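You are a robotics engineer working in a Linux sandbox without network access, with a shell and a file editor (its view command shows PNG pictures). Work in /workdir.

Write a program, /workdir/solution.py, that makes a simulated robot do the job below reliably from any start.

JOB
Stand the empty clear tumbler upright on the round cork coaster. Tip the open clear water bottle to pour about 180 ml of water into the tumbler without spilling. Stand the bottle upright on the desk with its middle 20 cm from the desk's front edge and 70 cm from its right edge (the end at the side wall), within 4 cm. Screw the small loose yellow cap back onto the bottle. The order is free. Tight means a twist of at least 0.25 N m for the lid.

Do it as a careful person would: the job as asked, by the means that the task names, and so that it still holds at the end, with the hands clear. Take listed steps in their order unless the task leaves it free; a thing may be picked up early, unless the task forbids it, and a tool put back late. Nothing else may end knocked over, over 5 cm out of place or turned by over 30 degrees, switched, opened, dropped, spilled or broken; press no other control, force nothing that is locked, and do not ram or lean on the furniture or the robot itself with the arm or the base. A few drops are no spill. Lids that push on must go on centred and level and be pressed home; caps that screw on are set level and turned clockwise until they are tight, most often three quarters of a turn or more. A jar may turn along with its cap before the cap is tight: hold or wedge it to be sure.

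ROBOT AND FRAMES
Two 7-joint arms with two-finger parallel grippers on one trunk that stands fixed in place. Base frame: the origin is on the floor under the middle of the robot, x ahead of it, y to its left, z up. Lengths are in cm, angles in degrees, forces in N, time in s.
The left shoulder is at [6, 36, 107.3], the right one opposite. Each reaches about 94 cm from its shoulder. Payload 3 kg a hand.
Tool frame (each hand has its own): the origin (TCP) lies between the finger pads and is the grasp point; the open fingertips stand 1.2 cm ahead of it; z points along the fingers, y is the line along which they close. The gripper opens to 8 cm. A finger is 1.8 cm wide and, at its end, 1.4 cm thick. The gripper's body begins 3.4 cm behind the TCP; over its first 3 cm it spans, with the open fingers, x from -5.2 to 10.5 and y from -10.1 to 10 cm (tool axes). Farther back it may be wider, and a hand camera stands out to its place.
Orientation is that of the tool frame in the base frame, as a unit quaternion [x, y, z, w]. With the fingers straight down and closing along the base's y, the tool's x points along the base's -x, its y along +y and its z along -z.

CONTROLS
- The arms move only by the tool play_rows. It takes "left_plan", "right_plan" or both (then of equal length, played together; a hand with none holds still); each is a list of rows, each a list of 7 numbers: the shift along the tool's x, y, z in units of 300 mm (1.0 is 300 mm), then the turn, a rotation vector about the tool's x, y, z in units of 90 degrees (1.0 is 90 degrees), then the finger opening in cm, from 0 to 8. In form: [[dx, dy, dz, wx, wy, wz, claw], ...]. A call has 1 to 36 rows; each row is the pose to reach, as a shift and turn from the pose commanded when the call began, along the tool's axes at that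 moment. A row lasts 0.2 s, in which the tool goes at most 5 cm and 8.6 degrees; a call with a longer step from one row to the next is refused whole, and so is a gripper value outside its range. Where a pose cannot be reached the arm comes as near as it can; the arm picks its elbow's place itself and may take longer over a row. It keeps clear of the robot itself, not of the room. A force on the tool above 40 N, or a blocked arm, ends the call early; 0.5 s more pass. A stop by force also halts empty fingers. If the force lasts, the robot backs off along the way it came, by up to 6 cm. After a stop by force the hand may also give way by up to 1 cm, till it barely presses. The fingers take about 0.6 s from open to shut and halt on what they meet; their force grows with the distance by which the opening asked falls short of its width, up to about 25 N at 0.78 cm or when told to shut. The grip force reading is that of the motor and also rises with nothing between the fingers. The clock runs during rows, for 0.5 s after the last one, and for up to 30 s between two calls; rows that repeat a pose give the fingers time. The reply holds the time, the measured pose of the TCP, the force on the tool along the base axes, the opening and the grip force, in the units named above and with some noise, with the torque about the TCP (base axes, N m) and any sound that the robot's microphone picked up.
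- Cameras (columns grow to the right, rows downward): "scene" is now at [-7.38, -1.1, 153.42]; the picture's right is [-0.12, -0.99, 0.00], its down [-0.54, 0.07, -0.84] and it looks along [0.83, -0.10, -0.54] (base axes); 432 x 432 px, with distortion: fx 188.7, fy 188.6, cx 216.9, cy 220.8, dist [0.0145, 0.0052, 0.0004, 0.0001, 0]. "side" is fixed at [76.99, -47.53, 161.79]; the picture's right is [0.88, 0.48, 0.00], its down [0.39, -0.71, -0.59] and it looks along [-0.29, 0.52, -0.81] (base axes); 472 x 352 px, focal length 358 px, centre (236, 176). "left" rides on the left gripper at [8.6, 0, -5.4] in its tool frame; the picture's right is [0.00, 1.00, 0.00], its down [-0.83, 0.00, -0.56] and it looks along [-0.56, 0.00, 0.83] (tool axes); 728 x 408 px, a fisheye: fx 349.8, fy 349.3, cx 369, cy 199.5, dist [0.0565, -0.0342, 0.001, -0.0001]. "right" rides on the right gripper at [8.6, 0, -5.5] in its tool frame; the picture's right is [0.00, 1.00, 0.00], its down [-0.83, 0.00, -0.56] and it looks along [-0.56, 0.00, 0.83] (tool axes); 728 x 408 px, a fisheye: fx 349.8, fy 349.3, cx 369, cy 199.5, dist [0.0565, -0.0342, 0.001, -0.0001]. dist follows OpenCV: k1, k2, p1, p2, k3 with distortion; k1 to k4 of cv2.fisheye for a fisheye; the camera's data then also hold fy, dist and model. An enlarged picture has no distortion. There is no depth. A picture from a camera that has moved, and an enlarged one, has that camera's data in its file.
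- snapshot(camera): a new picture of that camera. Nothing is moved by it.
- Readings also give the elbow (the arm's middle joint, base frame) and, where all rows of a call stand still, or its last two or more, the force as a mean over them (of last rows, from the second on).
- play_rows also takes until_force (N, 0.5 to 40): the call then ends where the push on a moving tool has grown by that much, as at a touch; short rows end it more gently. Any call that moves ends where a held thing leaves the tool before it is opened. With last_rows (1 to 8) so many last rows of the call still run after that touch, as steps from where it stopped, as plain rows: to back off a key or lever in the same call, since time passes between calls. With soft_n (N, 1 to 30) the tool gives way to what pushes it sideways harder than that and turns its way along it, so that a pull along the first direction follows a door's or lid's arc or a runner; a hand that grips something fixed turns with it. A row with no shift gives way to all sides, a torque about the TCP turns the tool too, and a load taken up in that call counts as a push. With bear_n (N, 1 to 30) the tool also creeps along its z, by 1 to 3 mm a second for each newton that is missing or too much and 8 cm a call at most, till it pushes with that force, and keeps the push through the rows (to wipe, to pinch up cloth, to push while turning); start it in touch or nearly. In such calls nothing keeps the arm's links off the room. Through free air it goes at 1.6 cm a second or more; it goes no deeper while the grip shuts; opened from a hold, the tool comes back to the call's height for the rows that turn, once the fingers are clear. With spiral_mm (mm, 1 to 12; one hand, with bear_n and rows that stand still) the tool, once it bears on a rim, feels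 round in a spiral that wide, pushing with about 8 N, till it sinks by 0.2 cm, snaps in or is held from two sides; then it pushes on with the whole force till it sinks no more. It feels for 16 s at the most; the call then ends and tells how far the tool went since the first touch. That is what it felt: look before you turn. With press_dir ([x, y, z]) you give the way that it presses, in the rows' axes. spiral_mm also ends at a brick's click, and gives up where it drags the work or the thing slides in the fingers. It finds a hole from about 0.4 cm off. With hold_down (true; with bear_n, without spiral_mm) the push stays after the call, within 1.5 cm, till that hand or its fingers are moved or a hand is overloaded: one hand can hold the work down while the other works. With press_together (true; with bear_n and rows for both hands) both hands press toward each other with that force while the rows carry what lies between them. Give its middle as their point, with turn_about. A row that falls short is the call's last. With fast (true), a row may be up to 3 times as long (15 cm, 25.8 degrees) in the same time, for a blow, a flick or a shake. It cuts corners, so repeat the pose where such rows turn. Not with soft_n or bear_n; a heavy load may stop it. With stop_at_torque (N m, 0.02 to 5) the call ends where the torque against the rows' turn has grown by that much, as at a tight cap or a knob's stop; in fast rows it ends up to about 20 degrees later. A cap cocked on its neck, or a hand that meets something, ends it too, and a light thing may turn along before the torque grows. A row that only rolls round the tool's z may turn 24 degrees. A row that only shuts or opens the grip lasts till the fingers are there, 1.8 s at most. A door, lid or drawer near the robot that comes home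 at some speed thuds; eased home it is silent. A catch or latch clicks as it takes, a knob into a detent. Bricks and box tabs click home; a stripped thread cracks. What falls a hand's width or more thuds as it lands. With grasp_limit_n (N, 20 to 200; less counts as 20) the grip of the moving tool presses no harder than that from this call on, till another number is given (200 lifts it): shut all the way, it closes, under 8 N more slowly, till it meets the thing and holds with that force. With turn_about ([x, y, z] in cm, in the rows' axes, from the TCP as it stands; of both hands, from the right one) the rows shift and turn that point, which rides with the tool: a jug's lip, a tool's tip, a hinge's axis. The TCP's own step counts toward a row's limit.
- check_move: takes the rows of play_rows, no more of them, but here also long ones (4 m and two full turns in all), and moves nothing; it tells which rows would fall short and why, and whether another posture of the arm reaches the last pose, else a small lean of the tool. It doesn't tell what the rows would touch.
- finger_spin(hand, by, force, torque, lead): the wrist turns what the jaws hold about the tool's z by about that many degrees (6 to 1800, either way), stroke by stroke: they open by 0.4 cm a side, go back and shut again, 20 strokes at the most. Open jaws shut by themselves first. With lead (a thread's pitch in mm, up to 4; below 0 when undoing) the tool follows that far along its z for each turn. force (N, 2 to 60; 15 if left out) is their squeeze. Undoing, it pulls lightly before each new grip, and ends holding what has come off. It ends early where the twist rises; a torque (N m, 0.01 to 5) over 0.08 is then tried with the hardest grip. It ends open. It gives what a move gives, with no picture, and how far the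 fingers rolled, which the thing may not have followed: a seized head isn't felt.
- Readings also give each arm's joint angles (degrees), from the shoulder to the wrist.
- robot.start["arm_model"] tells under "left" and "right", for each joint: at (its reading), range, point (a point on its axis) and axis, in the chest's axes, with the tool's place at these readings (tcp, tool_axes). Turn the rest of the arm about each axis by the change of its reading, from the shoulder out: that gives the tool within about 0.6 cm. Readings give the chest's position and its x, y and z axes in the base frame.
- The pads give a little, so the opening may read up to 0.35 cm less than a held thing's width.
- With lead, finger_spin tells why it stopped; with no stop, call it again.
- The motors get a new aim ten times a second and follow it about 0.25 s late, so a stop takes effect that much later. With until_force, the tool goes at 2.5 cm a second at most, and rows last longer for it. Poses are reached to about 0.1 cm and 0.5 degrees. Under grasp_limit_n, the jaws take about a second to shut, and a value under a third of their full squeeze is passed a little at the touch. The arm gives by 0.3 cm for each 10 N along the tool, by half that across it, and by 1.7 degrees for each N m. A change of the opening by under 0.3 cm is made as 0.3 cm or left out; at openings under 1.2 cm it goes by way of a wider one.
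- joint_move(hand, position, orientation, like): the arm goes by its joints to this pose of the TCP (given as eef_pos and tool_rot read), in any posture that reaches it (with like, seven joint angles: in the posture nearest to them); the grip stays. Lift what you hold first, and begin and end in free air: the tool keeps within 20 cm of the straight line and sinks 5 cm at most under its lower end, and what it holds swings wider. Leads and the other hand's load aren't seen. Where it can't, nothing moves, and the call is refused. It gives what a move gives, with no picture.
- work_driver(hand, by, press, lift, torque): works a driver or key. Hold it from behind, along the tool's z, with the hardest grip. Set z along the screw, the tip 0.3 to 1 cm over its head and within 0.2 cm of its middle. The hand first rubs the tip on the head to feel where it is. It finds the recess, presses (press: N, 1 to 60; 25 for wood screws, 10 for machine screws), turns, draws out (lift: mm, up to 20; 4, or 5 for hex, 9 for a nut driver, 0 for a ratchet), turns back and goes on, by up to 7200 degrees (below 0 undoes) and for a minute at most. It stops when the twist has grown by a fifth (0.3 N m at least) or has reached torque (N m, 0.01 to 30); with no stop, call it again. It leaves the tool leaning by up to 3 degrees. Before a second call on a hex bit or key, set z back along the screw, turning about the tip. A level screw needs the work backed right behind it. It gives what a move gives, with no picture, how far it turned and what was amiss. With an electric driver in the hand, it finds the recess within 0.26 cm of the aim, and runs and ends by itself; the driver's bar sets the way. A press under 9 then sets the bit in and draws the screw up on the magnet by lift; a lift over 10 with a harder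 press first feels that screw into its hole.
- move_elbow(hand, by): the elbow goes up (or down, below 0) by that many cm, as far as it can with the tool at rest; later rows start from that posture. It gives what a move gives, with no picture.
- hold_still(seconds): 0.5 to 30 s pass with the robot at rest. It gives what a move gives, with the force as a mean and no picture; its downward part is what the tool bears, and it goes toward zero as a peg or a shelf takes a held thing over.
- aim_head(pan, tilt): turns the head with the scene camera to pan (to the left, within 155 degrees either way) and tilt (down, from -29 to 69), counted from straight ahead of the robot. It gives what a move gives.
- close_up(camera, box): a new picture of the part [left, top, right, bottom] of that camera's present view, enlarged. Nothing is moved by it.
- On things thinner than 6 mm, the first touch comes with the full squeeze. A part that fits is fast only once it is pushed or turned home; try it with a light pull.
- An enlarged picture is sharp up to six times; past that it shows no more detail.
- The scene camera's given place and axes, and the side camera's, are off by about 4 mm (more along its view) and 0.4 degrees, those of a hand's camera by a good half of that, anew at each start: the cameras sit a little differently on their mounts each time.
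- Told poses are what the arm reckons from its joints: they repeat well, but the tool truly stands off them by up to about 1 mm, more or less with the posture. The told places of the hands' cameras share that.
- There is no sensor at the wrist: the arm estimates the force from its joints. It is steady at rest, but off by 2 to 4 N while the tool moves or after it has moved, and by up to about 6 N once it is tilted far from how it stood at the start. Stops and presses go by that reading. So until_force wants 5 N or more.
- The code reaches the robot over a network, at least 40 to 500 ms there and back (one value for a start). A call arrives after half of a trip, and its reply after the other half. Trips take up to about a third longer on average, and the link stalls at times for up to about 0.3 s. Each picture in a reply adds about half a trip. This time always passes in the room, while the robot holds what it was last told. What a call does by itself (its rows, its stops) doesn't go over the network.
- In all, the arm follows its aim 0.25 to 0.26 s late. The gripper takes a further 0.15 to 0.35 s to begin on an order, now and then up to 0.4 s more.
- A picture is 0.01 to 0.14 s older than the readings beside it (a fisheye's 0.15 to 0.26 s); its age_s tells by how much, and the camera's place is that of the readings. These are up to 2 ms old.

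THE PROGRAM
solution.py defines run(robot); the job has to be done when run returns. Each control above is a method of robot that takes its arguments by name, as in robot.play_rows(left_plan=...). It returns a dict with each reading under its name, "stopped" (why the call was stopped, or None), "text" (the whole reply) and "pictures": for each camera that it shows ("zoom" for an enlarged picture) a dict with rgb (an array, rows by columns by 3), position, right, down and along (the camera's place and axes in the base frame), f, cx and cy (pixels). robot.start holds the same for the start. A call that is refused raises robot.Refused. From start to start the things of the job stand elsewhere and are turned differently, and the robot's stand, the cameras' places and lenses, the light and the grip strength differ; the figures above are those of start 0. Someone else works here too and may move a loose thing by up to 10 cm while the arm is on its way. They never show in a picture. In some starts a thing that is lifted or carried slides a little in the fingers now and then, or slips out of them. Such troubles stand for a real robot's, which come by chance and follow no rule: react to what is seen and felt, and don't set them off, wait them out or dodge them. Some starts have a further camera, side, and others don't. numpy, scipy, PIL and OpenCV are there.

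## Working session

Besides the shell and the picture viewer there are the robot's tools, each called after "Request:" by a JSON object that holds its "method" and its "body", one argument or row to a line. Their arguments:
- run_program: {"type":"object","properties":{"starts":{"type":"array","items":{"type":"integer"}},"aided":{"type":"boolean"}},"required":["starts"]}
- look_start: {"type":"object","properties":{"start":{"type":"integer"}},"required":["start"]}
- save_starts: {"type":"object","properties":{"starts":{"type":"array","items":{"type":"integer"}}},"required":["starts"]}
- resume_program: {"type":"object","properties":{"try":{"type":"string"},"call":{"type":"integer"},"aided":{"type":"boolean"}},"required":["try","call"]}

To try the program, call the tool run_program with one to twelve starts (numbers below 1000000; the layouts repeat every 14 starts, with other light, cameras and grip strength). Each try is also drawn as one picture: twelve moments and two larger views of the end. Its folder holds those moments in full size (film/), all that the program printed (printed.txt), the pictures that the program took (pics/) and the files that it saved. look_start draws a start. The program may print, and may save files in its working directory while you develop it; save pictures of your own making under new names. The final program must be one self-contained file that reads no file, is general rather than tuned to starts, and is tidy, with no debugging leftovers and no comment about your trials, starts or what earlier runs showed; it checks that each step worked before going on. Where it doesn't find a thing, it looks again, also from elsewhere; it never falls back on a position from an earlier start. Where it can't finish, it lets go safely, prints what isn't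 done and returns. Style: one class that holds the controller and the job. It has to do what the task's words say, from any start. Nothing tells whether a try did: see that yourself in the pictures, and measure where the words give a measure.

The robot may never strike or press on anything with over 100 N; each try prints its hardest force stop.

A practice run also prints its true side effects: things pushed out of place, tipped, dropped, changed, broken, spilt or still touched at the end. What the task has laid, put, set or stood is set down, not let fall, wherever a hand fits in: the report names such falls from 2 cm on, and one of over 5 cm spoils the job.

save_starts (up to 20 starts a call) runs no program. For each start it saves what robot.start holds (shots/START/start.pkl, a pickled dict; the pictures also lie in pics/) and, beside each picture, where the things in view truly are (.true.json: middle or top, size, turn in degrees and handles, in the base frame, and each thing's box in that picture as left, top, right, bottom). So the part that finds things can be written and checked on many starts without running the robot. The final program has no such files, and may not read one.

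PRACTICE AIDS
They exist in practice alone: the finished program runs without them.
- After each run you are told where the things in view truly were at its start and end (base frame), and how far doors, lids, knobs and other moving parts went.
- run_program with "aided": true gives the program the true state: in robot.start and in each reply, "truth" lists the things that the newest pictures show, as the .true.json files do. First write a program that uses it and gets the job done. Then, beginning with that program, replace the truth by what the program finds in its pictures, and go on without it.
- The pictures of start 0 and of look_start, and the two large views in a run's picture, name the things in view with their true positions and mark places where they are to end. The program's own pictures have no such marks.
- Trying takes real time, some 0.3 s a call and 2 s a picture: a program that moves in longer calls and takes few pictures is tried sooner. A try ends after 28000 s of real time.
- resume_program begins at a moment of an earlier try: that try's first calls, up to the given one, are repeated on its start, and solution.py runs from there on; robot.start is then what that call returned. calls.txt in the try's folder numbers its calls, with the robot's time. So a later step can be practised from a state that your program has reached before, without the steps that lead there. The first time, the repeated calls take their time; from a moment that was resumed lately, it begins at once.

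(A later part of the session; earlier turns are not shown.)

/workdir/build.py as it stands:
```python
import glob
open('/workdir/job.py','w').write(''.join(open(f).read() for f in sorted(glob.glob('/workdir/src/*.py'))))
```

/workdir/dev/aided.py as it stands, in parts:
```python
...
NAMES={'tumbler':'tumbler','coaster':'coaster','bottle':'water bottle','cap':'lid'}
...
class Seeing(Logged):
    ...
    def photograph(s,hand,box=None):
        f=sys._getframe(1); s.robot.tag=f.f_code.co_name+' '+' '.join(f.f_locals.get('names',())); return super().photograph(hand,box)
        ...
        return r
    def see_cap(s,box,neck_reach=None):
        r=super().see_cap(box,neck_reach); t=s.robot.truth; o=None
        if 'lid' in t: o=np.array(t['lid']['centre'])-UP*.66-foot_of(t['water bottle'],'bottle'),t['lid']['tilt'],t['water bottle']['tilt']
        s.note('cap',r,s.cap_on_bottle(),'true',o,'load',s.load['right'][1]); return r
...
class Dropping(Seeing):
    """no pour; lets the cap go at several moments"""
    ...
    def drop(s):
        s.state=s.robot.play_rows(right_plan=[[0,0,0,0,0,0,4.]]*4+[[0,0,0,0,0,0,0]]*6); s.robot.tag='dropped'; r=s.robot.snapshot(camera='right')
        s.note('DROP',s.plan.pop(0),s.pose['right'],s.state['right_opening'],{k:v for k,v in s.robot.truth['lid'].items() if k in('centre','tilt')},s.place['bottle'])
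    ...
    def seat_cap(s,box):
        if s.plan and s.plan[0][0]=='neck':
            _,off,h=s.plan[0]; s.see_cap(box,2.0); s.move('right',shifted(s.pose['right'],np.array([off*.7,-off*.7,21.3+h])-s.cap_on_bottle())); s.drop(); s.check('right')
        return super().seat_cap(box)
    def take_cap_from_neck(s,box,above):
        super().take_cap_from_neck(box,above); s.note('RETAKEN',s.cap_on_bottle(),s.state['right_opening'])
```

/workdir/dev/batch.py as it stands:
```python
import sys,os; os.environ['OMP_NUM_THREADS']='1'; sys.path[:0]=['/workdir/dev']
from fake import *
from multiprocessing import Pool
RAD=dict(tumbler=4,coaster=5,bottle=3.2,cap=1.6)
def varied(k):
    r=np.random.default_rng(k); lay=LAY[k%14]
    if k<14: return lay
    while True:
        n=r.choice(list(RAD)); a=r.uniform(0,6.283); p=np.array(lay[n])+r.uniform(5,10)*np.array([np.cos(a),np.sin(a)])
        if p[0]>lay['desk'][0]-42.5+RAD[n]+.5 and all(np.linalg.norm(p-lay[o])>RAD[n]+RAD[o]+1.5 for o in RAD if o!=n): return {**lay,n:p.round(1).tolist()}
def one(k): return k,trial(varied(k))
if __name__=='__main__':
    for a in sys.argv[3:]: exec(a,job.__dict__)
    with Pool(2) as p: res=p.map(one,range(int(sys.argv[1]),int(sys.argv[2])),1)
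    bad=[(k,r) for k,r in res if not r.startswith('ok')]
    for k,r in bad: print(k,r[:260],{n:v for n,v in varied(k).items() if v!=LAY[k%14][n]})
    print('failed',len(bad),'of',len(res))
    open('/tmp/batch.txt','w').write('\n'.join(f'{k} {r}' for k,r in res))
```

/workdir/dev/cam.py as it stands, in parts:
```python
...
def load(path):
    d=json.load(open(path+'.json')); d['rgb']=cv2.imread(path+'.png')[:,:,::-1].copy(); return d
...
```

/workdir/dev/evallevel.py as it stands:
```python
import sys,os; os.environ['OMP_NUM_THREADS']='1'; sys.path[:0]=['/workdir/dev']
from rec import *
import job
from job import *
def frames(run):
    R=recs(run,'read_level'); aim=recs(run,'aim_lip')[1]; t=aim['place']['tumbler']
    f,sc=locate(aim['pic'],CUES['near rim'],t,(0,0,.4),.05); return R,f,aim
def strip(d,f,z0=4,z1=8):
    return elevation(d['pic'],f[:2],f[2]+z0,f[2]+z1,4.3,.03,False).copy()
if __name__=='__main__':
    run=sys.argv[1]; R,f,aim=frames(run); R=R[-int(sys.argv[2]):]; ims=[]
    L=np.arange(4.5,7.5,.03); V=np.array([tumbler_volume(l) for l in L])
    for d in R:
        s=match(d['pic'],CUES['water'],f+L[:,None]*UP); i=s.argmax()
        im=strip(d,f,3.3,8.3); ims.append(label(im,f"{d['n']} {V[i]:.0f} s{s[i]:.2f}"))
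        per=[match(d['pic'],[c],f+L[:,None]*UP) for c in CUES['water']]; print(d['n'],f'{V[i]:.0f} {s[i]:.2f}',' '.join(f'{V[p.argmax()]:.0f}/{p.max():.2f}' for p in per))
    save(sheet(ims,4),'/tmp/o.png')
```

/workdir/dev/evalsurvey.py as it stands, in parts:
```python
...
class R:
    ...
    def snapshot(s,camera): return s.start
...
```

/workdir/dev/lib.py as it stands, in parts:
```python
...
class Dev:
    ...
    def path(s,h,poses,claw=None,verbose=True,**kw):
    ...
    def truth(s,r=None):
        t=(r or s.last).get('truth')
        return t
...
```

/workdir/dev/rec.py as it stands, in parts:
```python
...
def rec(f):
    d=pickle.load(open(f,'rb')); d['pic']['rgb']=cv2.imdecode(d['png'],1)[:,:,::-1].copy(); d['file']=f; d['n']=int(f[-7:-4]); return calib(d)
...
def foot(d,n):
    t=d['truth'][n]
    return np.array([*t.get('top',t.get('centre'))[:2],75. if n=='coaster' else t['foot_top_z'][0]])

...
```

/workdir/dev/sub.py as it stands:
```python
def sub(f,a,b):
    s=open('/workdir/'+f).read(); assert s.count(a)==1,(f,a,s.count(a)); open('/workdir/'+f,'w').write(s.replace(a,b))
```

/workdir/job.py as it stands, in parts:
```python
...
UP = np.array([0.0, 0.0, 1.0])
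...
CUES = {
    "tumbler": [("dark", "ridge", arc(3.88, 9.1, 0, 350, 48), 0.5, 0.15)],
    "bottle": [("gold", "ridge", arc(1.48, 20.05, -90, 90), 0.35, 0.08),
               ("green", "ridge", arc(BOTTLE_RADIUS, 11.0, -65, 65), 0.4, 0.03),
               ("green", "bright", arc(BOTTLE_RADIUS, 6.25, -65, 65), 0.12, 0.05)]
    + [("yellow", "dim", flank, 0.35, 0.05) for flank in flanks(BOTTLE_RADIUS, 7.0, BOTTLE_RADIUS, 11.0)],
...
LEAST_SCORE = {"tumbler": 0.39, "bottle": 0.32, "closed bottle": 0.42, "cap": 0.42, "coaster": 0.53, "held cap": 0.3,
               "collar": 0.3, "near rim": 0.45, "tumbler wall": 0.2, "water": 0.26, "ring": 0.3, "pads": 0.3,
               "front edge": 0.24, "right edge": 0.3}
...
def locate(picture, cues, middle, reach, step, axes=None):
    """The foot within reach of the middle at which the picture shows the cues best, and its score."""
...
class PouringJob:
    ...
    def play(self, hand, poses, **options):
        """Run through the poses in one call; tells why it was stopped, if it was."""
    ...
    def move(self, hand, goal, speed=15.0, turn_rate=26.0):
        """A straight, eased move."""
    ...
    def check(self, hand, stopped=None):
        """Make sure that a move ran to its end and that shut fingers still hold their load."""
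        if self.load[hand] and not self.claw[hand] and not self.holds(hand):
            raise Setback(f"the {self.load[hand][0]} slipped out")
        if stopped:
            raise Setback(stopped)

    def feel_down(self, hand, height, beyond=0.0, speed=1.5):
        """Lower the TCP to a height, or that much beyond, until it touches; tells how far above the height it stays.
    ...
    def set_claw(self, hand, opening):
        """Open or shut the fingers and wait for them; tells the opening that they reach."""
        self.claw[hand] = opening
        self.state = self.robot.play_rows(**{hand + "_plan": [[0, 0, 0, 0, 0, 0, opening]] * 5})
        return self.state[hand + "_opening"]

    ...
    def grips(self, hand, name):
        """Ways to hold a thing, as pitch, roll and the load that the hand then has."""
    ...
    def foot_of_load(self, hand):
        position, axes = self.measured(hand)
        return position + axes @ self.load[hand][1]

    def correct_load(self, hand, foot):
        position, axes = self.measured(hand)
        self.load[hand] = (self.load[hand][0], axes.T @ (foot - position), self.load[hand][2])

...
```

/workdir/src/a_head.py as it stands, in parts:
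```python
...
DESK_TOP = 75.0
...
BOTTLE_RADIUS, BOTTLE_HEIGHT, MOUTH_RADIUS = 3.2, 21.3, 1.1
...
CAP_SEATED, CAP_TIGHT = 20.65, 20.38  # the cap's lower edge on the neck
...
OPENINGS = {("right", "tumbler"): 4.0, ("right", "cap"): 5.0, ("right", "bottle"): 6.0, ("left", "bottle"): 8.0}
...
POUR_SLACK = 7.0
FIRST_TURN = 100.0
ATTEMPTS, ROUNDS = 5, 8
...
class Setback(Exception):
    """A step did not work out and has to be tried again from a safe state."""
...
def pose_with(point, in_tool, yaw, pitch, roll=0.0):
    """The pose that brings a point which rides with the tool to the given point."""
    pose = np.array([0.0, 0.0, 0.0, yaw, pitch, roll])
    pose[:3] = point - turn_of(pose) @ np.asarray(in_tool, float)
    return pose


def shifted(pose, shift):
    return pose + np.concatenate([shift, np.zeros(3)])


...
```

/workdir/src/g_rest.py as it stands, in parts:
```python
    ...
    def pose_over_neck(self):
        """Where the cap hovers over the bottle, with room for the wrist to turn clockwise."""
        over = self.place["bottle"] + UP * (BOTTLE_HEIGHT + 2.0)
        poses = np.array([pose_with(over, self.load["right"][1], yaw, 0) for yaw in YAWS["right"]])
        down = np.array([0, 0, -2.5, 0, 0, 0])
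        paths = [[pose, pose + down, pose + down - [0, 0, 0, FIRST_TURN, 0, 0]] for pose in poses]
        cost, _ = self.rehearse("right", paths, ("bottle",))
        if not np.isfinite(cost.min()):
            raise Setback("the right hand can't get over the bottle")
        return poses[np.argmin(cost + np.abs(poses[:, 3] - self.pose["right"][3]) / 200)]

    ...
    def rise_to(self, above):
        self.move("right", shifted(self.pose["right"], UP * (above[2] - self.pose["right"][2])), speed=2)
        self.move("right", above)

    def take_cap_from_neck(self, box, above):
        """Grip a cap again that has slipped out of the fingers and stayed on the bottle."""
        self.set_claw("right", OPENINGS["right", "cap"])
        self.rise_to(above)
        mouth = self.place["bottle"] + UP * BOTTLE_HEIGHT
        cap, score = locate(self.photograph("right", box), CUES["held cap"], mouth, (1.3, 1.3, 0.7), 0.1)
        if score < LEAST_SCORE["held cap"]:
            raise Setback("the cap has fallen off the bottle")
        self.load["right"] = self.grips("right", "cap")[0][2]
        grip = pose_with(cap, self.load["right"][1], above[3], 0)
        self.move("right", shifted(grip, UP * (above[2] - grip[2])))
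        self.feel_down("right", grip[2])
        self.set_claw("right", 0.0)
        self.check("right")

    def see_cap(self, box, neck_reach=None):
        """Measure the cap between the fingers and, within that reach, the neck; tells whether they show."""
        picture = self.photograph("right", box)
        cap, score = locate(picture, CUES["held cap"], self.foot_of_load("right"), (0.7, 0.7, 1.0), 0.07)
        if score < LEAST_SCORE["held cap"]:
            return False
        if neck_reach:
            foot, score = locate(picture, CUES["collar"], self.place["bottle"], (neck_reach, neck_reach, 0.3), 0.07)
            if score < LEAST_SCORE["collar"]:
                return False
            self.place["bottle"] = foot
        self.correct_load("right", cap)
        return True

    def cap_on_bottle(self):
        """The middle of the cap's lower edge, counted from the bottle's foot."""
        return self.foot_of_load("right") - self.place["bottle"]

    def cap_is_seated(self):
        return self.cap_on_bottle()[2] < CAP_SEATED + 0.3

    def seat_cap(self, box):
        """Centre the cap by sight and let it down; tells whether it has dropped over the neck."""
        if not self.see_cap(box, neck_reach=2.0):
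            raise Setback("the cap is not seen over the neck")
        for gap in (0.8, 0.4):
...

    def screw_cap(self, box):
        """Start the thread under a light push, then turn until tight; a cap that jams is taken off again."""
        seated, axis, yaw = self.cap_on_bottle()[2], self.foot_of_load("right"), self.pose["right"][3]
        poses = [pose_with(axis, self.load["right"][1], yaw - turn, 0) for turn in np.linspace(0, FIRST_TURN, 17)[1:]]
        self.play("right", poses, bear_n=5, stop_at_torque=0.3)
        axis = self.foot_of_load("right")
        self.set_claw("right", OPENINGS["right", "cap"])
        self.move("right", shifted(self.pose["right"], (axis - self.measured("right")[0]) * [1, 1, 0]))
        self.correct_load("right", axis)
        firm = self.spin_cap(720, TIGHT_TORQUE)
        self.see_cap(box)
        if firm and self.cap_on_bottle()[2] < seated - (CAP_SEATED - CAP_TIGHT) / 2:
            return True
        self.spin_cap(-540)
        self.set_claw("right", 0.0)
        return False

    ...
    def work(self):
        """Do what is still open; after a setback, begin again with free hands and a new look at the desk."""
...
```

View /tmp/o.png

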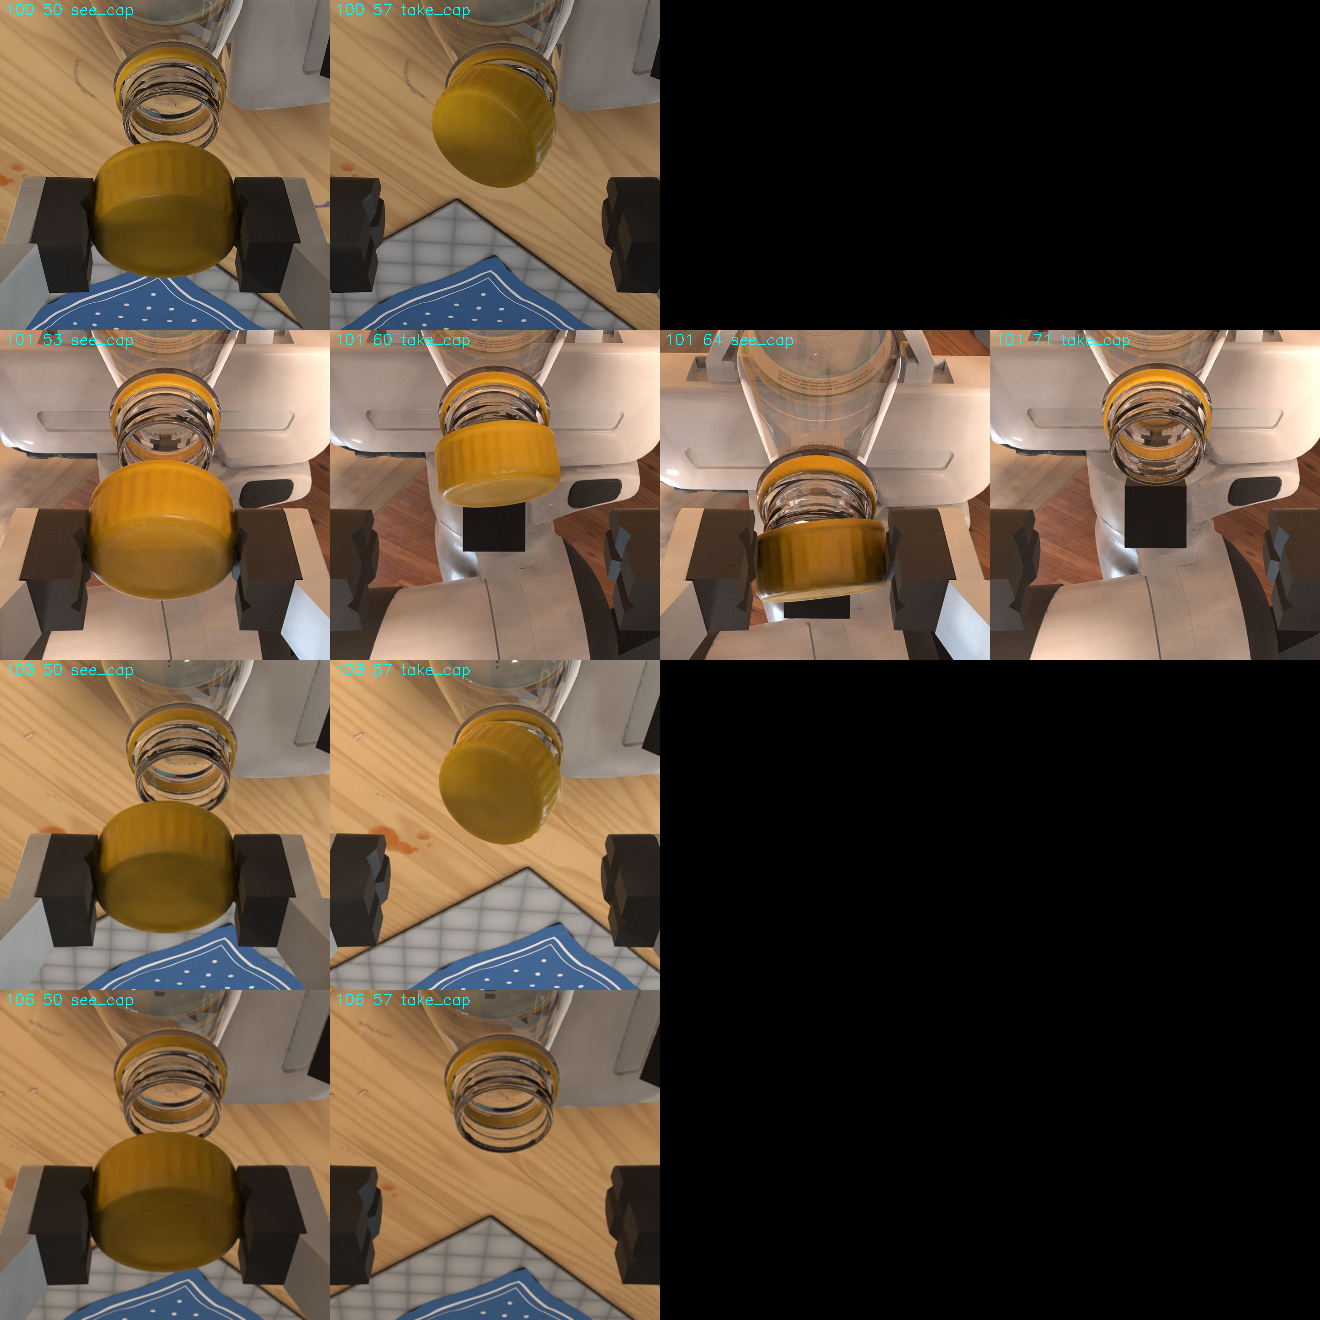

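```bash
cd /workdir
cat > dev/evalneck.py <<'E'
import sys,os; os.environ['OMP_NUM_THREADS']='1'; sys.path[:0]=['/workdir/dev']
from rec import *
import job,glob
from job import *
from multiprocessing import Pool
def one(f):
    d=rec(f)
    if not d['truth']['cap'] or d['truth']['cap']['tilt']>3 or 'cap' not in d['seen']: return
    b=foot(d,'bottle'); true=np.array(d['truth']['cap']['centre'])-UP*.66-b
    if true[2]<20.55: return
    p,R=d['meas']['right']; cap,sc=locate(d['pic'],CUES['held cap'],p+R@d['load']['right'][1],(.7,.7,1.),.07)
    out=[true[2],sc]
    for zr in (0,.1,.2,.4):
        ft,s=locate(d['pic'],CUES['collar'],np.array([*d['place']['bottle'][:2],75]),(.8,.8,zr),.07); e=cap-ft-true
        v=(b-d['pic']['position'])*[1,1,0]; v/=np.linalg.norm(v)
        out+=[e@v,e@np.cross(UP,v),e[2],s]
    return f[14:],out
if __name__=='__main__':
    F=[f for f in sorted(glob.glob('/workdir/runs/0[2-9]*/rec_*.pkl')) if pickle.load(open(f,'rb'))['tag'].startswith('see_cap')]
    with Pool(2) as Q: R=[r for r in Q.map(one,F) if r]
    if len(sys.argv)>1:
        for n,o in R: print(n[:12],np.array(o))
    A=np.array([o for n,o in R])
    for lo,hi in((22.5,25),(21.4,22.5),(20,21.4)):
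        a=A[(A[:,0]>lo)&(A[:,0]<=hi)][:,2:].reshape(-1,4,4); print(lo,len(a),'mean',a.mean(0)[:,:3].ravel(),'\n      sd  ',a.std(0)[:,:3].ravel(),'min score',a[:,:,3].min(0),A[:,1].min())
E
python dev/evalneck.py v
```

```text
021_start10/ [23.34  0.52 -0.13 -0.05  0.04  0.59 -0.16 -0.05  0.08  0.59 -0.16 -0.05  0.08  0.59 -0.16 -0.05  0.08  0.59]
021_start10/ [21.94  0.53 -0.15 -0.08  0.09  0.6  -0.18 -0.09  0.13  0.6  -0.18 -0.09  0.13  0.6  -0.18 -0.09  0.13  0.6 ]
021_start10/ [21.64  0.53 -0.16 -0.12  0.02  0.6  -0.16 -0.12  0.04  0.6  -0.16 -0.12  0.04  0.6  -0.16 -0.12  0.04  0.6 ]
021_start10/ [20.64  0.53 -0.02  0.08  0.03  0.6  -0.04  0.07  0.05  0.6  -0.04  0.07  0.05  0.6  -0.04  0.07  0.05  0.6 ]
021_start3/r [23.14  0.5  -0.17  0.11  0.03  0.52 -0.02  0.11 -0.22  0.54 -0.02  0.11 -0.22  0.54 -0.02  0.11 -0.22  0.54]
021_start3/r [22.24  0.49 -0.28  0.04  0.13  0.53 -0.1   0.04 -0.13  0.56 -0.08  0.05 -0.17  0.56 -0.08  0.05 -0.17  0.56]
021_start3/r [21.84  0.5  -0.12  0.11  0.09  0.55 -0.04  0.11 -0.04  0.56 -0.04  0.11 -0.04  0.56 -0.04  0.11 -0.04  0.56]
021_start3/r [20.64  0.5  -0.07  0.02  0.08  0.55 -0.02  0.01  0.    0.56 -0.02  0.01  0.    0.56 -0.02  0.01  0.    0.56]
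021_start4/r [23.34  0.5  -0.13 -0.02  0.1   0.53 -0.03 -0.02 -0.07  0.54 -0.03 -0.02 -0.07  0.54 -0.03 -0.02 -0.07  0.54]
021_start4/r [22.14  0.5  -0.09 -0.11  0.12  0.55 -0.02 -0.11  0.02  0.56 -0.02 -0.11  0.02  0.56 -0.02 -0.11  0.02  0.56]
021_start4/r [21.64  0.5  -0.14 -0.09  0.1   0.55 -0.08 -0.1   0.    0.56 -0.08 -0.1   0.    0.56 -0.08 -0.1   0.    0.56]
021_start4/r [20.64  0.5  -0.08 -0.01  0.07  0.55 -0.03 -0.01  0.03  0.55 -0.03 -0.01  0.03  0.55 -0.03 -0.01  0.03  0.55]
021_start7/r [23.14  0.49 -0.16  0.    0.1   0.54 -0.01 -0.   -0.13  0.55 -0.01 -0.   -0.13  0.55 -0.01 -0.   -0.13  0.55]
021_start7/r [22.24  0.49 -0.16 -0.04  0.12  0.54 -0.05 -0.03 -0.04  0.55 -0.05 -0.03 -0.04  0.55 -0.05 -0.03 -0.04  0.55]
021_start7/r [21.74  0.49 -0.18 -0.03  0.16  0.54 -0.05 -0.04 -0.02  0.55 -0.05 -0.04 -0.02  0.55 -0.05 -0.04 -0.02  0.55]
021_start7/r [20.64  0.47 -0.16 -0.01  0.16  0.54 -0.03 -0.01  0.    0.55 -0.03 -0.01  0.    0.55 -0.03 -0.01  0.    0.55]
022_start100 [23.24  0.54  0.02 -0.04  0.13  0.55  0.16 -0.04 -0.08  0.56  0.18 -0.04 -0.11  0.56  0.18 -0.04 -0.11  0.56]
022_start101 [22.94  0.53 -0.09  0.    0.11  0.56 -0.26  0.    0.38  0.6  -0.31  0.    0.45  0.61 -0.41  0.    0.61  0.62]
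022_start103 [23.24  0.54 -0.08  0.08 -0.03  0.54  0.02  0.08 -0.19  0.55  0.02  0.08 -0.19  0.55  0.02  0.08 -0.19  0.55]
022_start106 [23.44  0.53 -0.09  0.08  0.13  0.53  0.08  0.08 -0.13  0.55  0.11  0.08 -0.19  0.55  0.11  0.08 -0.19  0.55]
22.5 8 mean [-0.1   0.02  0.08 -0.03  0.02 -0.04 -0.03  0.02 -0.05 -0.04  0.02 -0.03] 
      sd   [0.06 0.06 0.05 0.12 0.06 0.18 0.14 0.06 0.21 0.17 0.06 0.26] min score [0.52 0.54 0.54 0.54] 0.4707809388637543
21.4 8 mean [-0.16 -0.04  0.1  -0.08 -0.04 -0.   -0.08 -0.04 -0.01 -0.08 -0.04 -0.01] 
      sd   [0.05 0.07 0.04 0.06 0.08 0.07 0.06 0.08 0.08 0.06 0.08 0.08] min score [0.53 0.55 0.55 0.55] 0.4707809388637543
20 4 mean [-0.08  0.02  0.08 -0.03  0.02  0.02 -0.03  0.02  0.02 -0.03  0.02  0.02] 
      sd   [0.05 0.03 0.05 0.01 0.03 0.02 0.01 0.03 0.02 0.01 0.03 0.02] min score [0.54 0.55 0.55 0.55] 0.4707809388637543
```

```bash
cd /workdir && python - <<'E'
import sys; sys.path[:0]=['/workdir/dev']
from sub import sub
s=open('src/g_rest.py').read()
a=s.index('    def take_cap_from_neck'); b=s.index('    def screw_cap')
s=s[:a]+'''    def take_cap_from_neck(self, box, above):
        """Grip a cap again that has slipped onto the bottle; a squeeze from each side levels and centres it."""
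        self.load["right"] = self.grips("right", "cap")[0][2]
        self.set_claw("right", 7.0)
        self.rise_to(above)
        self.see_neck(self.photograph("right", box))
        grip = pose_with(self.place["bottle"] + UP * CAP_SEATED, self.load["right"][1], above[3], 0)
        self.move("right", shifted(grip, UP * (above[2] - grip[2])))
        self.feel_down("right", grip[2])
        for turn in (0, -90, 0):
            self.set_claw("right", OPENINGS["right", "cap"])
            self.move("right", grip + [0, 0, 0, turn, 0, 0])
            self.set_claw("right", 0.0)
        self.check("right")
        self.see_cap(box)

    def see_neck(self, picture):
        """Measure the bottle by its collar; tells whether that shows. Close to the cap, both share their errors."""
        reach = (0.8, 0.8, 0.1) if self.cap_on_bottle()[2] < BOTTLE_HEIGHT + HOVER / 2 else (2.0, 2.0, 0.0)
        foot, score = locate(picture, CUES["collar"], np.array([*self.place["bottle"][:2], DESK_TOP]), reach, 0.07)
        if score > LEAST_SCORE["collar"]:
            self.place["bottle"] = foot
        return score > LEAST_SCORE["collar"]

    def see_cap(self, box, and_neck=True):
        """Measure the cap between the fingers and the neck under it; tells whether they show."""
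        picture = self.photograph("right", box)
        cap, score = locate(picture, CUES["held cap"], self.foot_of_load("right"), (0.7, 0.7, 1.0), 0.07)
        if score < LEAST_SCORE["held cap"]:
            return False
        self.correct_load("right", cap)
        return not and_neck or self.see_neck(picture)

    def cap_on_bottle(self):
        """The middle of the cap's lower edge, counted from the bottle's foot."""
        return self.foot_of_load("right") - self.place["bottle"]

    def cap_is_seated(self):
        return self.cap_on_bottle()[2] < CAP_SEATED + 0.3

    def seat_cap(self, box):
        """Centre the cap by sight and let it down; tells whether it has dropped over the neck."""
        if not self.see_cap(box):
            raise Setback("the cap is not seen over the neck")
        self.move("right", shifted(self.pose["right"], UP * (BOTTLE_HEIGHT + 0.4) - self.cap_on_bottle()), speed=3)
        self.see_cap(box)
        self.move("right", shifted(self.pose["right"], -self.cap_on_bottle() * [1, 1, 0]))
        self.feel_down("right", self.pose["right"][2] - self.cap_on_bottle()[2] + CAP_SEATED, beyond=0.3, speed=0.8)
        self.see_cap(box)
        if not self.cap_is_seated():
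            self.play("right", [self.pose["right"]] * 10, bear_n=8, spiral_mm=4)
            self.see_cap(box)
        return self.cap_is_seated()

'''+s[b:]
open('src/g_rest.py','w').write(s)
sub('src/g_rest.py','''        self.see_cap(box)
        if firm''','''        self.see_cap(box, and_neck=False)
        if firm''')
sub('src/g_rest.py','(BOTTLE_HEIGHT + 2.0)','(BOTTLE_HEIGHT + HOVER)')
sub('src/g_rest.py','down = np.array([0, 0, -2.5, 0, 0, 0])','down = np.array([0, 0, -2.0, 0, 0, 0])')
sub('src/a_head.py','FIRST_TURN = 100.0','HOVER, FIRST_TURN = 1.4, 100.0')
sub('dev/aided.py','''    def see_cap(s,box,neck_reach=None):
        r=super().see_cap(box,neck_reach);''','''    def see_cap(s,box,and_neck=True):
        r=super().see_cap(box,and_neck);''')
sub('dev/aided.py','s.see_cap(box,2.0); s.move','s.see_cap(box); s.move')
sub('dev/aided.py',"        return super().seat_cap(box)\n","        return super().seat_cap(box)\n    def cap_is_seated(s): return super().cap_is_seated() and not s.plan\n")
sub('dev/aided.py',"s.move('right',shifted(s.pose['right'],np.array([off*.7,-off*.7,21.3+h])-s.cap_on_bottle())); s.drop()","s.move('right',shifted(s.pose['right'],UP*(21.3+h-s.cap_on_bottle()[2])),speed=2); s.move('right',shifted(s.pose['right'],np.array([off*.7,-off*.7,21.3+h])-s.cap_on_bottle())); s.drop()")
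E
python build.py; cat > solution.py <<'E'
import sys; sys.path.insert(0,'/workdir/dev')
import aided
aided.job.ROUNDS=3
def run(robot): aided.Dropping(robot,[('neck',.3,1.4),('neck',.6,1.0),('neck',0.2,.4)]).work()
E
python dev/batch.py 0 14
```

```text
failed 0 of 14
```

Request:
{"method": "run_program", "body": {
  "starts": [100,101,103,106],
  "aided": true
}}

```text
start 100: the program ran to its end; ended at 611 s after 313 calls; force stops 0; side effects: none; picture: runs/023_start100/film.png
truly, at the start (base frame, cm): tumbler middle [71.8, -17.4, 79.6], turned -133.0 degrees; coaster top [84.5, -4.3, 75.6], turned -90.0 degrees; water bottle middle [77.4, 10.4, 85.6], turned -93.0 degrees; desk top [105.5, -2.0, 75.0], turned -90.0 degrees
truly, at the end (base frame, cm): tumbler middle [71.8, -17.4, 79.6], turned -133.0 degrees; coaster top [84.5, -4.3, 75.6], turned -90.0 degrees; water bottle middle [68.8, 9.9, 85.6], turned -94.0 degrees; desk top [105.5, -2.0, 75.0], turned -90.0 degrees
truly, parts that move: desk left drawer slides from 0 (shut) to 380 (open) mm: 0 at the start, 0 to 0 on the way, 0 at the end; desk right drawer slides from 0 (shut) to 380 (open) mm: 0 at the start, 0 to 0 on the way, 0 at the end; hand vacuum power button slides from 0 (shut) to 2 (open) mm: -0 at the start, -0 to -0 on the way, -0 at the end
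]
[250] t=458 w=1091 cap True [ 0.06  0.01 21.34] true (array([ 0.  , -0.1 , 21.34]), 180, 0) load [ 0.23 -0.01  1.18]
[252] t=476 w=1150 cap True [ 0.09  0.05 21.34] true (array([ 0.  , -0.1 , 21.24]), 180, 0) load [ 0.2  -0.04  1.17]
[255] t=479 w=1159 cap True [-0.21 -0.11 22.6 ] true (array([-0.2 , -0.1 , 22.44]), 180, 0) load [ 0.2  -0.02  1.17]
[257] t=480 w=1164 cap True [ 0.12  0.06 21.65] true (array([ 0.  ,  0.  , 21.64]), 180, 0) load [ 0.22 -0.03  1.16]
[261] t=485 w=1177 cap True [-0.    0.07 21.34] true (array([-0.1 ,  0.  , 21.34]), 180, 0) load [ 0.2  -0.02  1.16]
[263] t=502 w=1237 cap True [-0.04 -0.02 21.42] true (array([-0.1 , -0.1 , 21.24]), 180, 0) load [ 0.23 -0.02  1.15]
[266] t=505 w=1247 cap True [-0.27 -0.11 22.64] true (array([-0.2 , -0.1 , 22.44]), 179, 0) load [ 0.21 -0.01  1.16]
[268] t=506 w=1253 cap True [ 0.12  0.18 21.55] true (array([ 0.  ,  0.  , 21.54]), 179, 0) load [0.19 0.02 1.22]
[272] t=511 w=1268 cap True [ 0.   -0.02 21.35] true (array([ 0.  , -0.1 , 21.34]), 180, 0) load [ 0.22 -0.04  1.19]
[274] t=528 w=1333 cap True [ 0.07 -0.06 21.33] true (array([-0.1 , -0.2 , 21.34]), 180, 0) load [ 0.21 -0.03  1.18]
[277] t=531 w=1344 cap True [-0.27 -0.1  22.56] true (array([-0.3 , -0.2 , 22.34]), 179, 0) load [ 0.2  -0.02  1.19]
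[279] t=532 w=1350 cap True [ 0.04  0.16 21.63] true (array([ 0.  ,  0.  , 21.64]), 180, 0) load [ 0.21 -0.05  1.2 ]
[283] t=537 w=1367 cap True [ 0.08  0.05 21.33] true (array([ 0.  , -0.1 , 21.34]), 180, 0) load [ 0.21 -0.02  1.2 ]
[285] t=554 w=1439 cap True [ 0.16 -0.06 21.35] true (array([ 0.1 , -0.2 , 21.34]), 180, 0) load [ 0.25 -0.03  1.15]
[288] t=557 w=1450 cap True [-0.23 -0.11 22.56] true (array([-0.2 , -0.1 , 22.34]), 179, 0) load [ 0.12 -0.02  1.2 ]
[290] t=558 w=1456 cap True [ 0.14  0.09 21.65] true (array([ 0.  ,  0.  , 21.74]), 180, 0) load [ 0.18 -0.02  1.18]
[294] t=563 w=1473 cap True [-0.02  0.02 21.35] true (array([-0.1 , -0.1 , 21.34]), 180, 0) load [ 0.24 -0.06  1.19]
[296] t=581 w=1540 cap True [-0.04  0.03 21.38] true (array([-0.1 ,  0.  , 21.24]), 180, 0) load [ 0.21 -0.02  1.17]
Setback: the cap does not go on
[301] t=592 w=1574 down right [68.68 -4.01 75.22] 3.1
[313] t=611 w=1621 survey {'coaster': [84.2, -4.3], 'tumbler': [71.6, -17.5], 'bottle': [68.6, 9.9], 'cap': [68.4, -4.1]} err {'coaster': (-0.3, -0.0, 0.0), 'tumbler': (-0.2, -0.1, 0.0), 'bottle': (-0.2, -0.0, 0.0)} goal [ 82.7  -13.75] [-0.3   0.25]
Not done: screw the cap on, stand the bottle at its place

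start 101: the program ran to its end; ended at 155 s after 93 calls; force stops 0; side effects: none; picture: runs/023_start101/film.png
truly, at the start (base frame, cm): tumbler middle [74.9, -25.1, 79.6], turned -39.0 degrees; coaster top [64.9, -11.9, 75.6], turned 80.0 degrees; water bottle middle [91.1, 12.5, 85.6], turned 125.0 degrees; desk top [100.5, -2.0, 75.0], turned -90.0 degrees
truly, at the end (base frame, cm): tumbler middle [74.9, -25.1, 79.6], turned -39.0 degrees; coaster top [64.9, -11.9, 75.6], turned 80.0 degrees; water bottle middle [68.0, 9.8, 85.6], turned 113.0 degrees; desk top [100.5, -2.0, 75.0], turned -90.0 degrees; coaster middle [64.9, -11.9, 75.3], turned 80.0 degrees
truly, parts that move: desk left drawer slides from 0 (shut) to 380 (open) mm: 0 at the start, 0 to 0 on the way, 0 at the end; desk right drawer slides from 0 (shut) to 380 (open) mm: 0 at the start, 0 to 0 on the way, 0 at the end; hand vacuum power button slides from 0 (shut) to 2 (open) mm: -0 at the start, -0 to -0 on the way, -0 at the end
[8] t=13 w=30 survey {'coaster': [64.7, -12.0], 'tumbler': [74.8, -25.2], 'cap': [68.9, 0.9], 'bottle': [90.9, 12.5]} err {'coaster': (-0.2, -0.1, 0.0), 'tumbler': (-0.1, -0.1, 0.0), 'cap': (-0.1, -0.1, 0.0), 'bottle': (-0.2, -0.0, 0.0)} goal [ 77.85 -13.85] [-0.15  0.15]
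[11] t=20 w=40 look right ('cap',) True {'cap': (-0.1, -0.1, 0.0)}
[13] t=21 w=44 look right ('cap',) True {'cap': (0.0, -0.1, 0.0)}
[16] t=27 w=53 took right cap [69.02  0.94 76.35 30.    0.    0.  ] 3.08
[21] t=38 w=76 down right [ 65.88 -35.95  74.98] 3.08
[29] t=52 w=97 look left ('bottle',) True {'bottle': (0.0, 0.1, 0.0)}
[31] t=54 w=102 look left ('bottle',) True {'bottle': (-0.0, -0.0, 0.0)}
[34] t=59 w=109 took left bottle [ 90.74  12.67  83.   -30.    90.   180.  ] 6.05
[38] t=68 w=130 down left [67.93  9.96 75.09] 6.01
[43] t=75 w=141 look right ('cap',) True {'cap': (-0.1, -0.1, 0.0)}
[45] t=76 w=147 look right ('cap',) True {'cap': (0.1, 0.0, 0.0)}
[48] t=82 w=159 took right cap [ 65.96 -35.99  76.35  30.     0.     0.  ] 3.08
[53] t=90 w=185 cap True [-0.17  0.07 22.77] true (array([-0.1 ,  0.  , 22.74]), 0, 0) load [0.27 0.02 1.27]
  [56] ['heard: thud']
[57] t=96 w=200 DROP ('neck', 0.3, 1.4) [ 68.33   9.77  99.   130.     0.     0.  ] 0.0 {'centre': [95.7, -3.8, 75.7], 'tilt': 0} [68.1   9.75 75.  ]
Setback: the cap slipped out
[85] t=146 w=302 survey {'coaster': [64.6, -12.0], 'tumbler': [74.8, -25.1], 'bottle': [68.0, 9.8], 'cap': [95.6, -3.8]} err {'coaster': (-0.3, -0.1, 0.0), 'tumbler': (-0.1, 0.0, 0.0), 'bottle': (0.0, -0.0, 0.0)} goal [ 77.85 -13.85] [-0.15  0.15]
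Setback: the right hand can't get at the cap
[89] t=151 w=312 survey {'coaster': [64.6, -12.1], 'tumbler': [74.8, -25.1], 'bottle': [68.0, 9.8], 'cap': [95.6, -3.8]} err {'coaster': (-0.3, -0.2, 0.0), 'tumbler': (-0.1, 0.0, 0.0), 'bottle': (-0.0, -0.0, 0.0)} goal [ 77.85 -13.85] [-0.15  0.15]
Setback: the right hand can't get at the cap
[93] t=155 w=322 survey {'coaster': [64.6, -12.1], 'tumbler': [74.8, -25.1], 'bottle': [68.0, 9.8], 'cap': [95.6, -3.8]} err {'coaster': (-0.3, -0.2, 0.0), 'tumbler': (-0.1, 0.0, 0.0), 'bottle': (0.0, -0.0, 0.0)} goal [ 77.85 -13.85] [-0.15  0.15]
Not done: screw the cap on, stand the bottle at its place

start 103: the program ran to its end; ended at 159 s after 90 calls; force stops 0; side effects: none; picture: runs/023_start103/film.png
truly, at the start (base frame, cm): tumbler middle [69.0, -11.7, 79.6], turned 35.0 degrees; coaster top [79.5, 0.9, 75.6], turned -90.0 degrees; water bottle middle [74.9, 14.0, 85.6], turned 95.0 degrees; desk top [100.5, 3.0, 75.0], turned -90.0 degrees
truly, at the end (base frame, cm): tumbler middle [69.0, -11.7, 79.6], turned 35.0 degrees; coaster top [79.5, 0.9, 75.6], turned -90.0 degrees; water bottle middle [67.6, 10.3, 85.6], turned 93.0 degrees; desk top [100.5, 3.0, 75.0], turned -90.0 degrees
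truly, parts that move: desk left drawer slides from 0 (shut) to 380 (open) mm: 0 at the start, 0 to 0 on the way, 0 at the end; desk right drawer slides from 0 (shut) to 380 (open) mm: 0 at the start, 0 to 0 on the way, 0 at the end; hand vacuum power button slides from 0 (shut) to 2 (open) mm: -0 at the start, -0 to -0 on the way, -0 at the end
[6] t=6 w=19 survey {'coaster': [79.3, 0.6], 'tumbler': [68.9, -12.0], 'bottle': [74.8, 13.8], 'cap': [69.0, 5.7]} err {'coaster': (-0.2, -0.3, 0.0), 'tumbler': (-0.1, -0.3, 0.0), 'bottle': (-0.1, -0.2, 0.0)} goal [77.9 -9. ] [-0.1  0. ]
[9] t=16 w=34 look right ('cap',) True {'cap': (-0.0, -0.1, 0.0)}
[11] t=18 w=38 look right ('cap',) True {'cap': (0.1, -0.0, 0.0)}
[14] t=24 w=47 took right cap [69.08  5.89 76.51 40.   12.    0.  ] 3.06
[19] t=39 w=81 down right [ 71.94 -35.96  74.99] 3.06
[27] t=52 w=100 look left ('bottle',) True {'bottle': (0.3, -0.2, 0.0)}
[29] t=55 w=105 look left ('bottle',) True {'bottle': (0.2, -0.3, 0.0)}
[32] t=60 w=112 took left bottle [ 74.79  13.97  83.   -45.    90.   180.  ] 5.94
[35] t=66 w=126 down left [67.93  9.99 75.03] 5.94
[40] t=73 w=140 look right ('cap',) True {'cap': (-0.0, -0.1, 0.0)}
[42] t=74 w=146 look right ('cap',) True {'cap': (0.0, -0.0, 0.0)}
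[45] t=80 w=158 took right cap [ 71.94 -36.02  76.35  40.     0.     0.  ] 3.06
[50] t=89 w=188 cap True [ 0.04 -0.35 22.78] true (array([ 0.1 , -0.4 , 22.74]), 0, 0) load [ 0.08 -0.02  1.29]
[54] t=94 w=202 DROP ('neck', 0.3, 1.4) [68.   10.11 98.97 50.    0.    0.  ] 0.0 {'centre': [68.5, 9.6, 96.1], 'tilt': 57} [67.71 10.22 75.  ]
  [64] ['heard: thud']
Setback: the cap slipped out
[82] t=150 w=311 survey {'coaster': [79.6, 1.0], 'tumbler': [69.1, -11.7], 'bottle': [67.7, 10.3], 'cap': [90.5, -7.9]} err {'coaster': (0.1, 0.1, 0.0), 'tumbler': (0.1, 0.0, 0.0), 'bottle': (0.1, -0.0, 0.0)} goal [77.9 -9. ] [-0.1  0. ]
Setback: the right hand can't get at the cap
[86] t=154 w=322 survey {'coaster': [79.6, 1.0], 'tumbler': [69.1, -11.7], 'bottle': [67.7, 10.4], 'cap': [90.4, -7.9]} err {'coaster': (0.1, 0.1, 0.0), 'tumbler': (0.1, 0.0, 0.0), 'bottle': (0.1, 0.1, 0.0)} goal [77.9 -9. ] [-0.1  0. ]
Setback: the right hand can't get at the cap
[90] t=159 w=335 survey {'coaster': [79.6, 1.0], 'tumbler': [69.1, -11.7], 'bottle': [67.7, 10.4], 'cap': [90.5, -7.9]} err {'coaster': (0.1, 0.1, 0.0), 'tumbler': (0.1, 0.0, 0.0), 'bottle': (0.1, 0.1, 0.0)} goal [77.9 -9. ] [-0.1  0. ]
Not done: screw the cap on, stand the bottle at its place

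start 106: the program ran to its end; ended at 651 s after 323 calls; force stops 0; side effects: none; picture: runs/023_start106/film.png
truly, at the start (base frame, cm): tumbler middle [80.1, -18.6, 79.6], turned -71.0 degrees; coaster top [76.7, 8.0, 75.6], turned -90.0 degrees; water bottle middle [75.7, 23.0, 85.6], turned -90.0 degrees; desk top [100.5, 8.0, 75.0], turned -90.0 degrees; lid middle [66.2, 13.0, 75.6], turned -90.0 degrees; coaster middle [76.7, 8.0, 75.3], turned -90.0 degrees
truly, at the end (base frame, cm): tumbler middle [80.1, -18.6, 79.6], turned -71.0 degrees; coaster top [76.7, 8.0, 75.6], turned -90.0 degrees; water bottle middle [63.8, 14.0, 85.6], turned -90.0 degrees; desk top [100.5, 8.0, 75.0], turned -90.0 degrees
truly, parts that move: desk left drawer slides from 0 (shut) to 380 (open) mm: 0 at the start, 0 to 0 on the way, 0 at the end; desk right drawer slides from 0 (shut) to 380 (open) mm: 0 at the start, 0 to 0 on the way, 0 at the end; hand vacuum power button slides from 0 (shut) to 2 (open) mm: -0 at the start, -0 to -0 on the way, -0 at the end; desk fan speed dial turns from 0 (shut) to 120 (open) degrees: 0 at the start, 0 to 0 on the way, 0 at the end
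 1.09]
[260] t=491 w=1211 cap True [-0.01  0.08 21.39] true (array([ 0.  ,  0.  , 21.34]), 179, 0) load [ 0.14 -0.01  1.03]
[262] t=509 w=1273 cap True [-0.02  0.12 21.38] true (array([ 0.  ,  0.1 , 21.34]), 179, 0) load [ 0.15 -0.03  1.05]
[265] t=512 w=1283 cap True [-0.16 -0.21 22.6 ] true (array([-0.1 , -0.2 , 22.34]), 179, 0) load [ 0.13 -0.02  1.1 ]
[267] t=514 w=1289 cap True [ 0.02  0.2  21.67] true (array([ 0.  ,  0.  , 21.64]), 179, 0) load [ 0.12 -0.03  1.08]
[271] t=519 w=1304 cap True [ 0.01 -0.08 21.4 ] true (array([ 0.  , -0.2 , 21.34]), 179, 0) load [ 0.07 -0.    1.07]
[273] t=536 w=1374 cap True [ 0.01 -0.04 21.38] true (array([ 0.  , -0.1 , 21.34]), 179, 0) load [0.12 0.01 1.07]
[276] t=539 w=1384 cap True [-0.24 -0.18 22.65] true (array([-0.1 , -0.2 , 22.34]), 179, 0) load [ 0.15 -0.03  1.06]
[278] t=541 w=1391 cap True [-0.03  0.13 21.64] true (array([ 0.  ,  0.  , 21.54]), 179, 0) load [ 0.08 -0.06  1.12]
[282] t=546 w=1408 cap True [ 0.11  0.04 21.39] true (array([ 0.1 , -0.1 , 21.34]), 179, 0) load [ 0.11 -0.04  1.05]
[284] t=564 w=1476 cap True [ 0.13  0.03 21.38] true (array([ 0.1 ,  0.  , 21.34]), 179, 0) load [ 0.12 -0.02  1.05]
[287] t=567 w=1488 cap True [-0.28 -0.18 22.71] true (array([-0.2 , -0.2 , 22.44]), 179, 0) load [ 0.14 -0.05  1.07]
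[289] t=568 w=1494 cap True [ 0.08  0.12 21.46] true (array([ 0.1 , -0.1 , 21.44]), 179, 0) load [ 0.08 -0.04  1.08]
[293] t=573 w=1508 cap True [ 0.09  0.06 21.38] true (array([ 0.1 , -0.1 , 21.34]), 179, 0) load [ 0.12 -0.03  1.09]
[295] t=591 w=1576 cap True [ 0.09  0.02 21.36] true (array([ 0.1 , -0.1 , 21.34]), 179, 0) load [ 0.12 -0.01  1.08]
[298] t=594 w=1587 cap True [-0.28 -0.05 22.66] true (array([-0.2 , -0.1 , 22.44]), 179, 0) load [ 0.1  -0.03  1.1 ]
[300] t=596 w=1595 cap True [ 0.04 -0.03 21.54] true (array([ 0.1 , -0.2 , 21.54]), 179, 0) load [ 0.16 -0.06  1.05]
[304] t=601 w=1612 cap True [ 0.09  0.1  21.37] true (array([ 0.1 ,  0.  , 21.34]), 179, 0) load [ 0.12 -0.02  1.08]
[306] t=618 w=1680 cap True [ 0.11  0.08 21.36] true (array([ 0.1 , -0.1 , 21.34]), 179, 0) load [ 0.1  -0.02  1.07]
Setback: the cap does not go on
[311] t=630 w=1716 down right [63.83  0.02 75.28] 3.06
[323] t=650 w=1765 survey {'coaster': [76.5, 7.9], 'tumbler': [79.9, -18.8], 'bottle': [63.8, 13.7], 'cap': [63.5, -0.3]} err {'coaster': (-0.2, -0.1, 0.0), 'tumbler': (-0.2, -0.2, 0.0), 'bottle': (-0.0, -0.3, 0.0)} goal [77.8 -4.3] [-0.2 -0.3]
Not done: screw the cap on, stand the bottle at its place
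```

```bash
cd /workdir && cat >> dev/aided.py <<'E'
class Dry(Seeing):
    """the whole job but the tilting"""
    def pour(s,side): s.poured=180
    def check(s,hand,stopped=None):
        try: super().check(hand,stopped)
        except Setback as e:
            s.robot.tag='slip'; s.robot.snapshot(camera='right'); n=s.load[hand] and s.load[hand][0]
            s.note('SLIP',hand,n,s.pose[hand],str(e)[:60],n and {k:v for k,v in s.robot.truth[NAMES[n]].items() if k in('centre','tilt')}); raise
    def note(s,*a):
        if a[0] in('look',) and a[3] and all(max(map(abs,v))<.7 for v in a[4].values()): return
        super().note(*a)
E
cat > solution.py <<'E'
import sys; sys.path.insert(0,'/workdir/dev')
import aided,contextlib,io
aided.job.ROUNDS=5
def run(robot):
    with open('log.txt','w') as f, contextlib.redirect_stdout(f): aided.Dry(robot).work()
    L=open('log.txt').read().split('\n'); print('\n'.join([l[:170] for l in L if any(w in l for w in('SLIP','MOVED','Setback','heard'))][:8]+L[-2:]))
E
```

```text
(no output)
```

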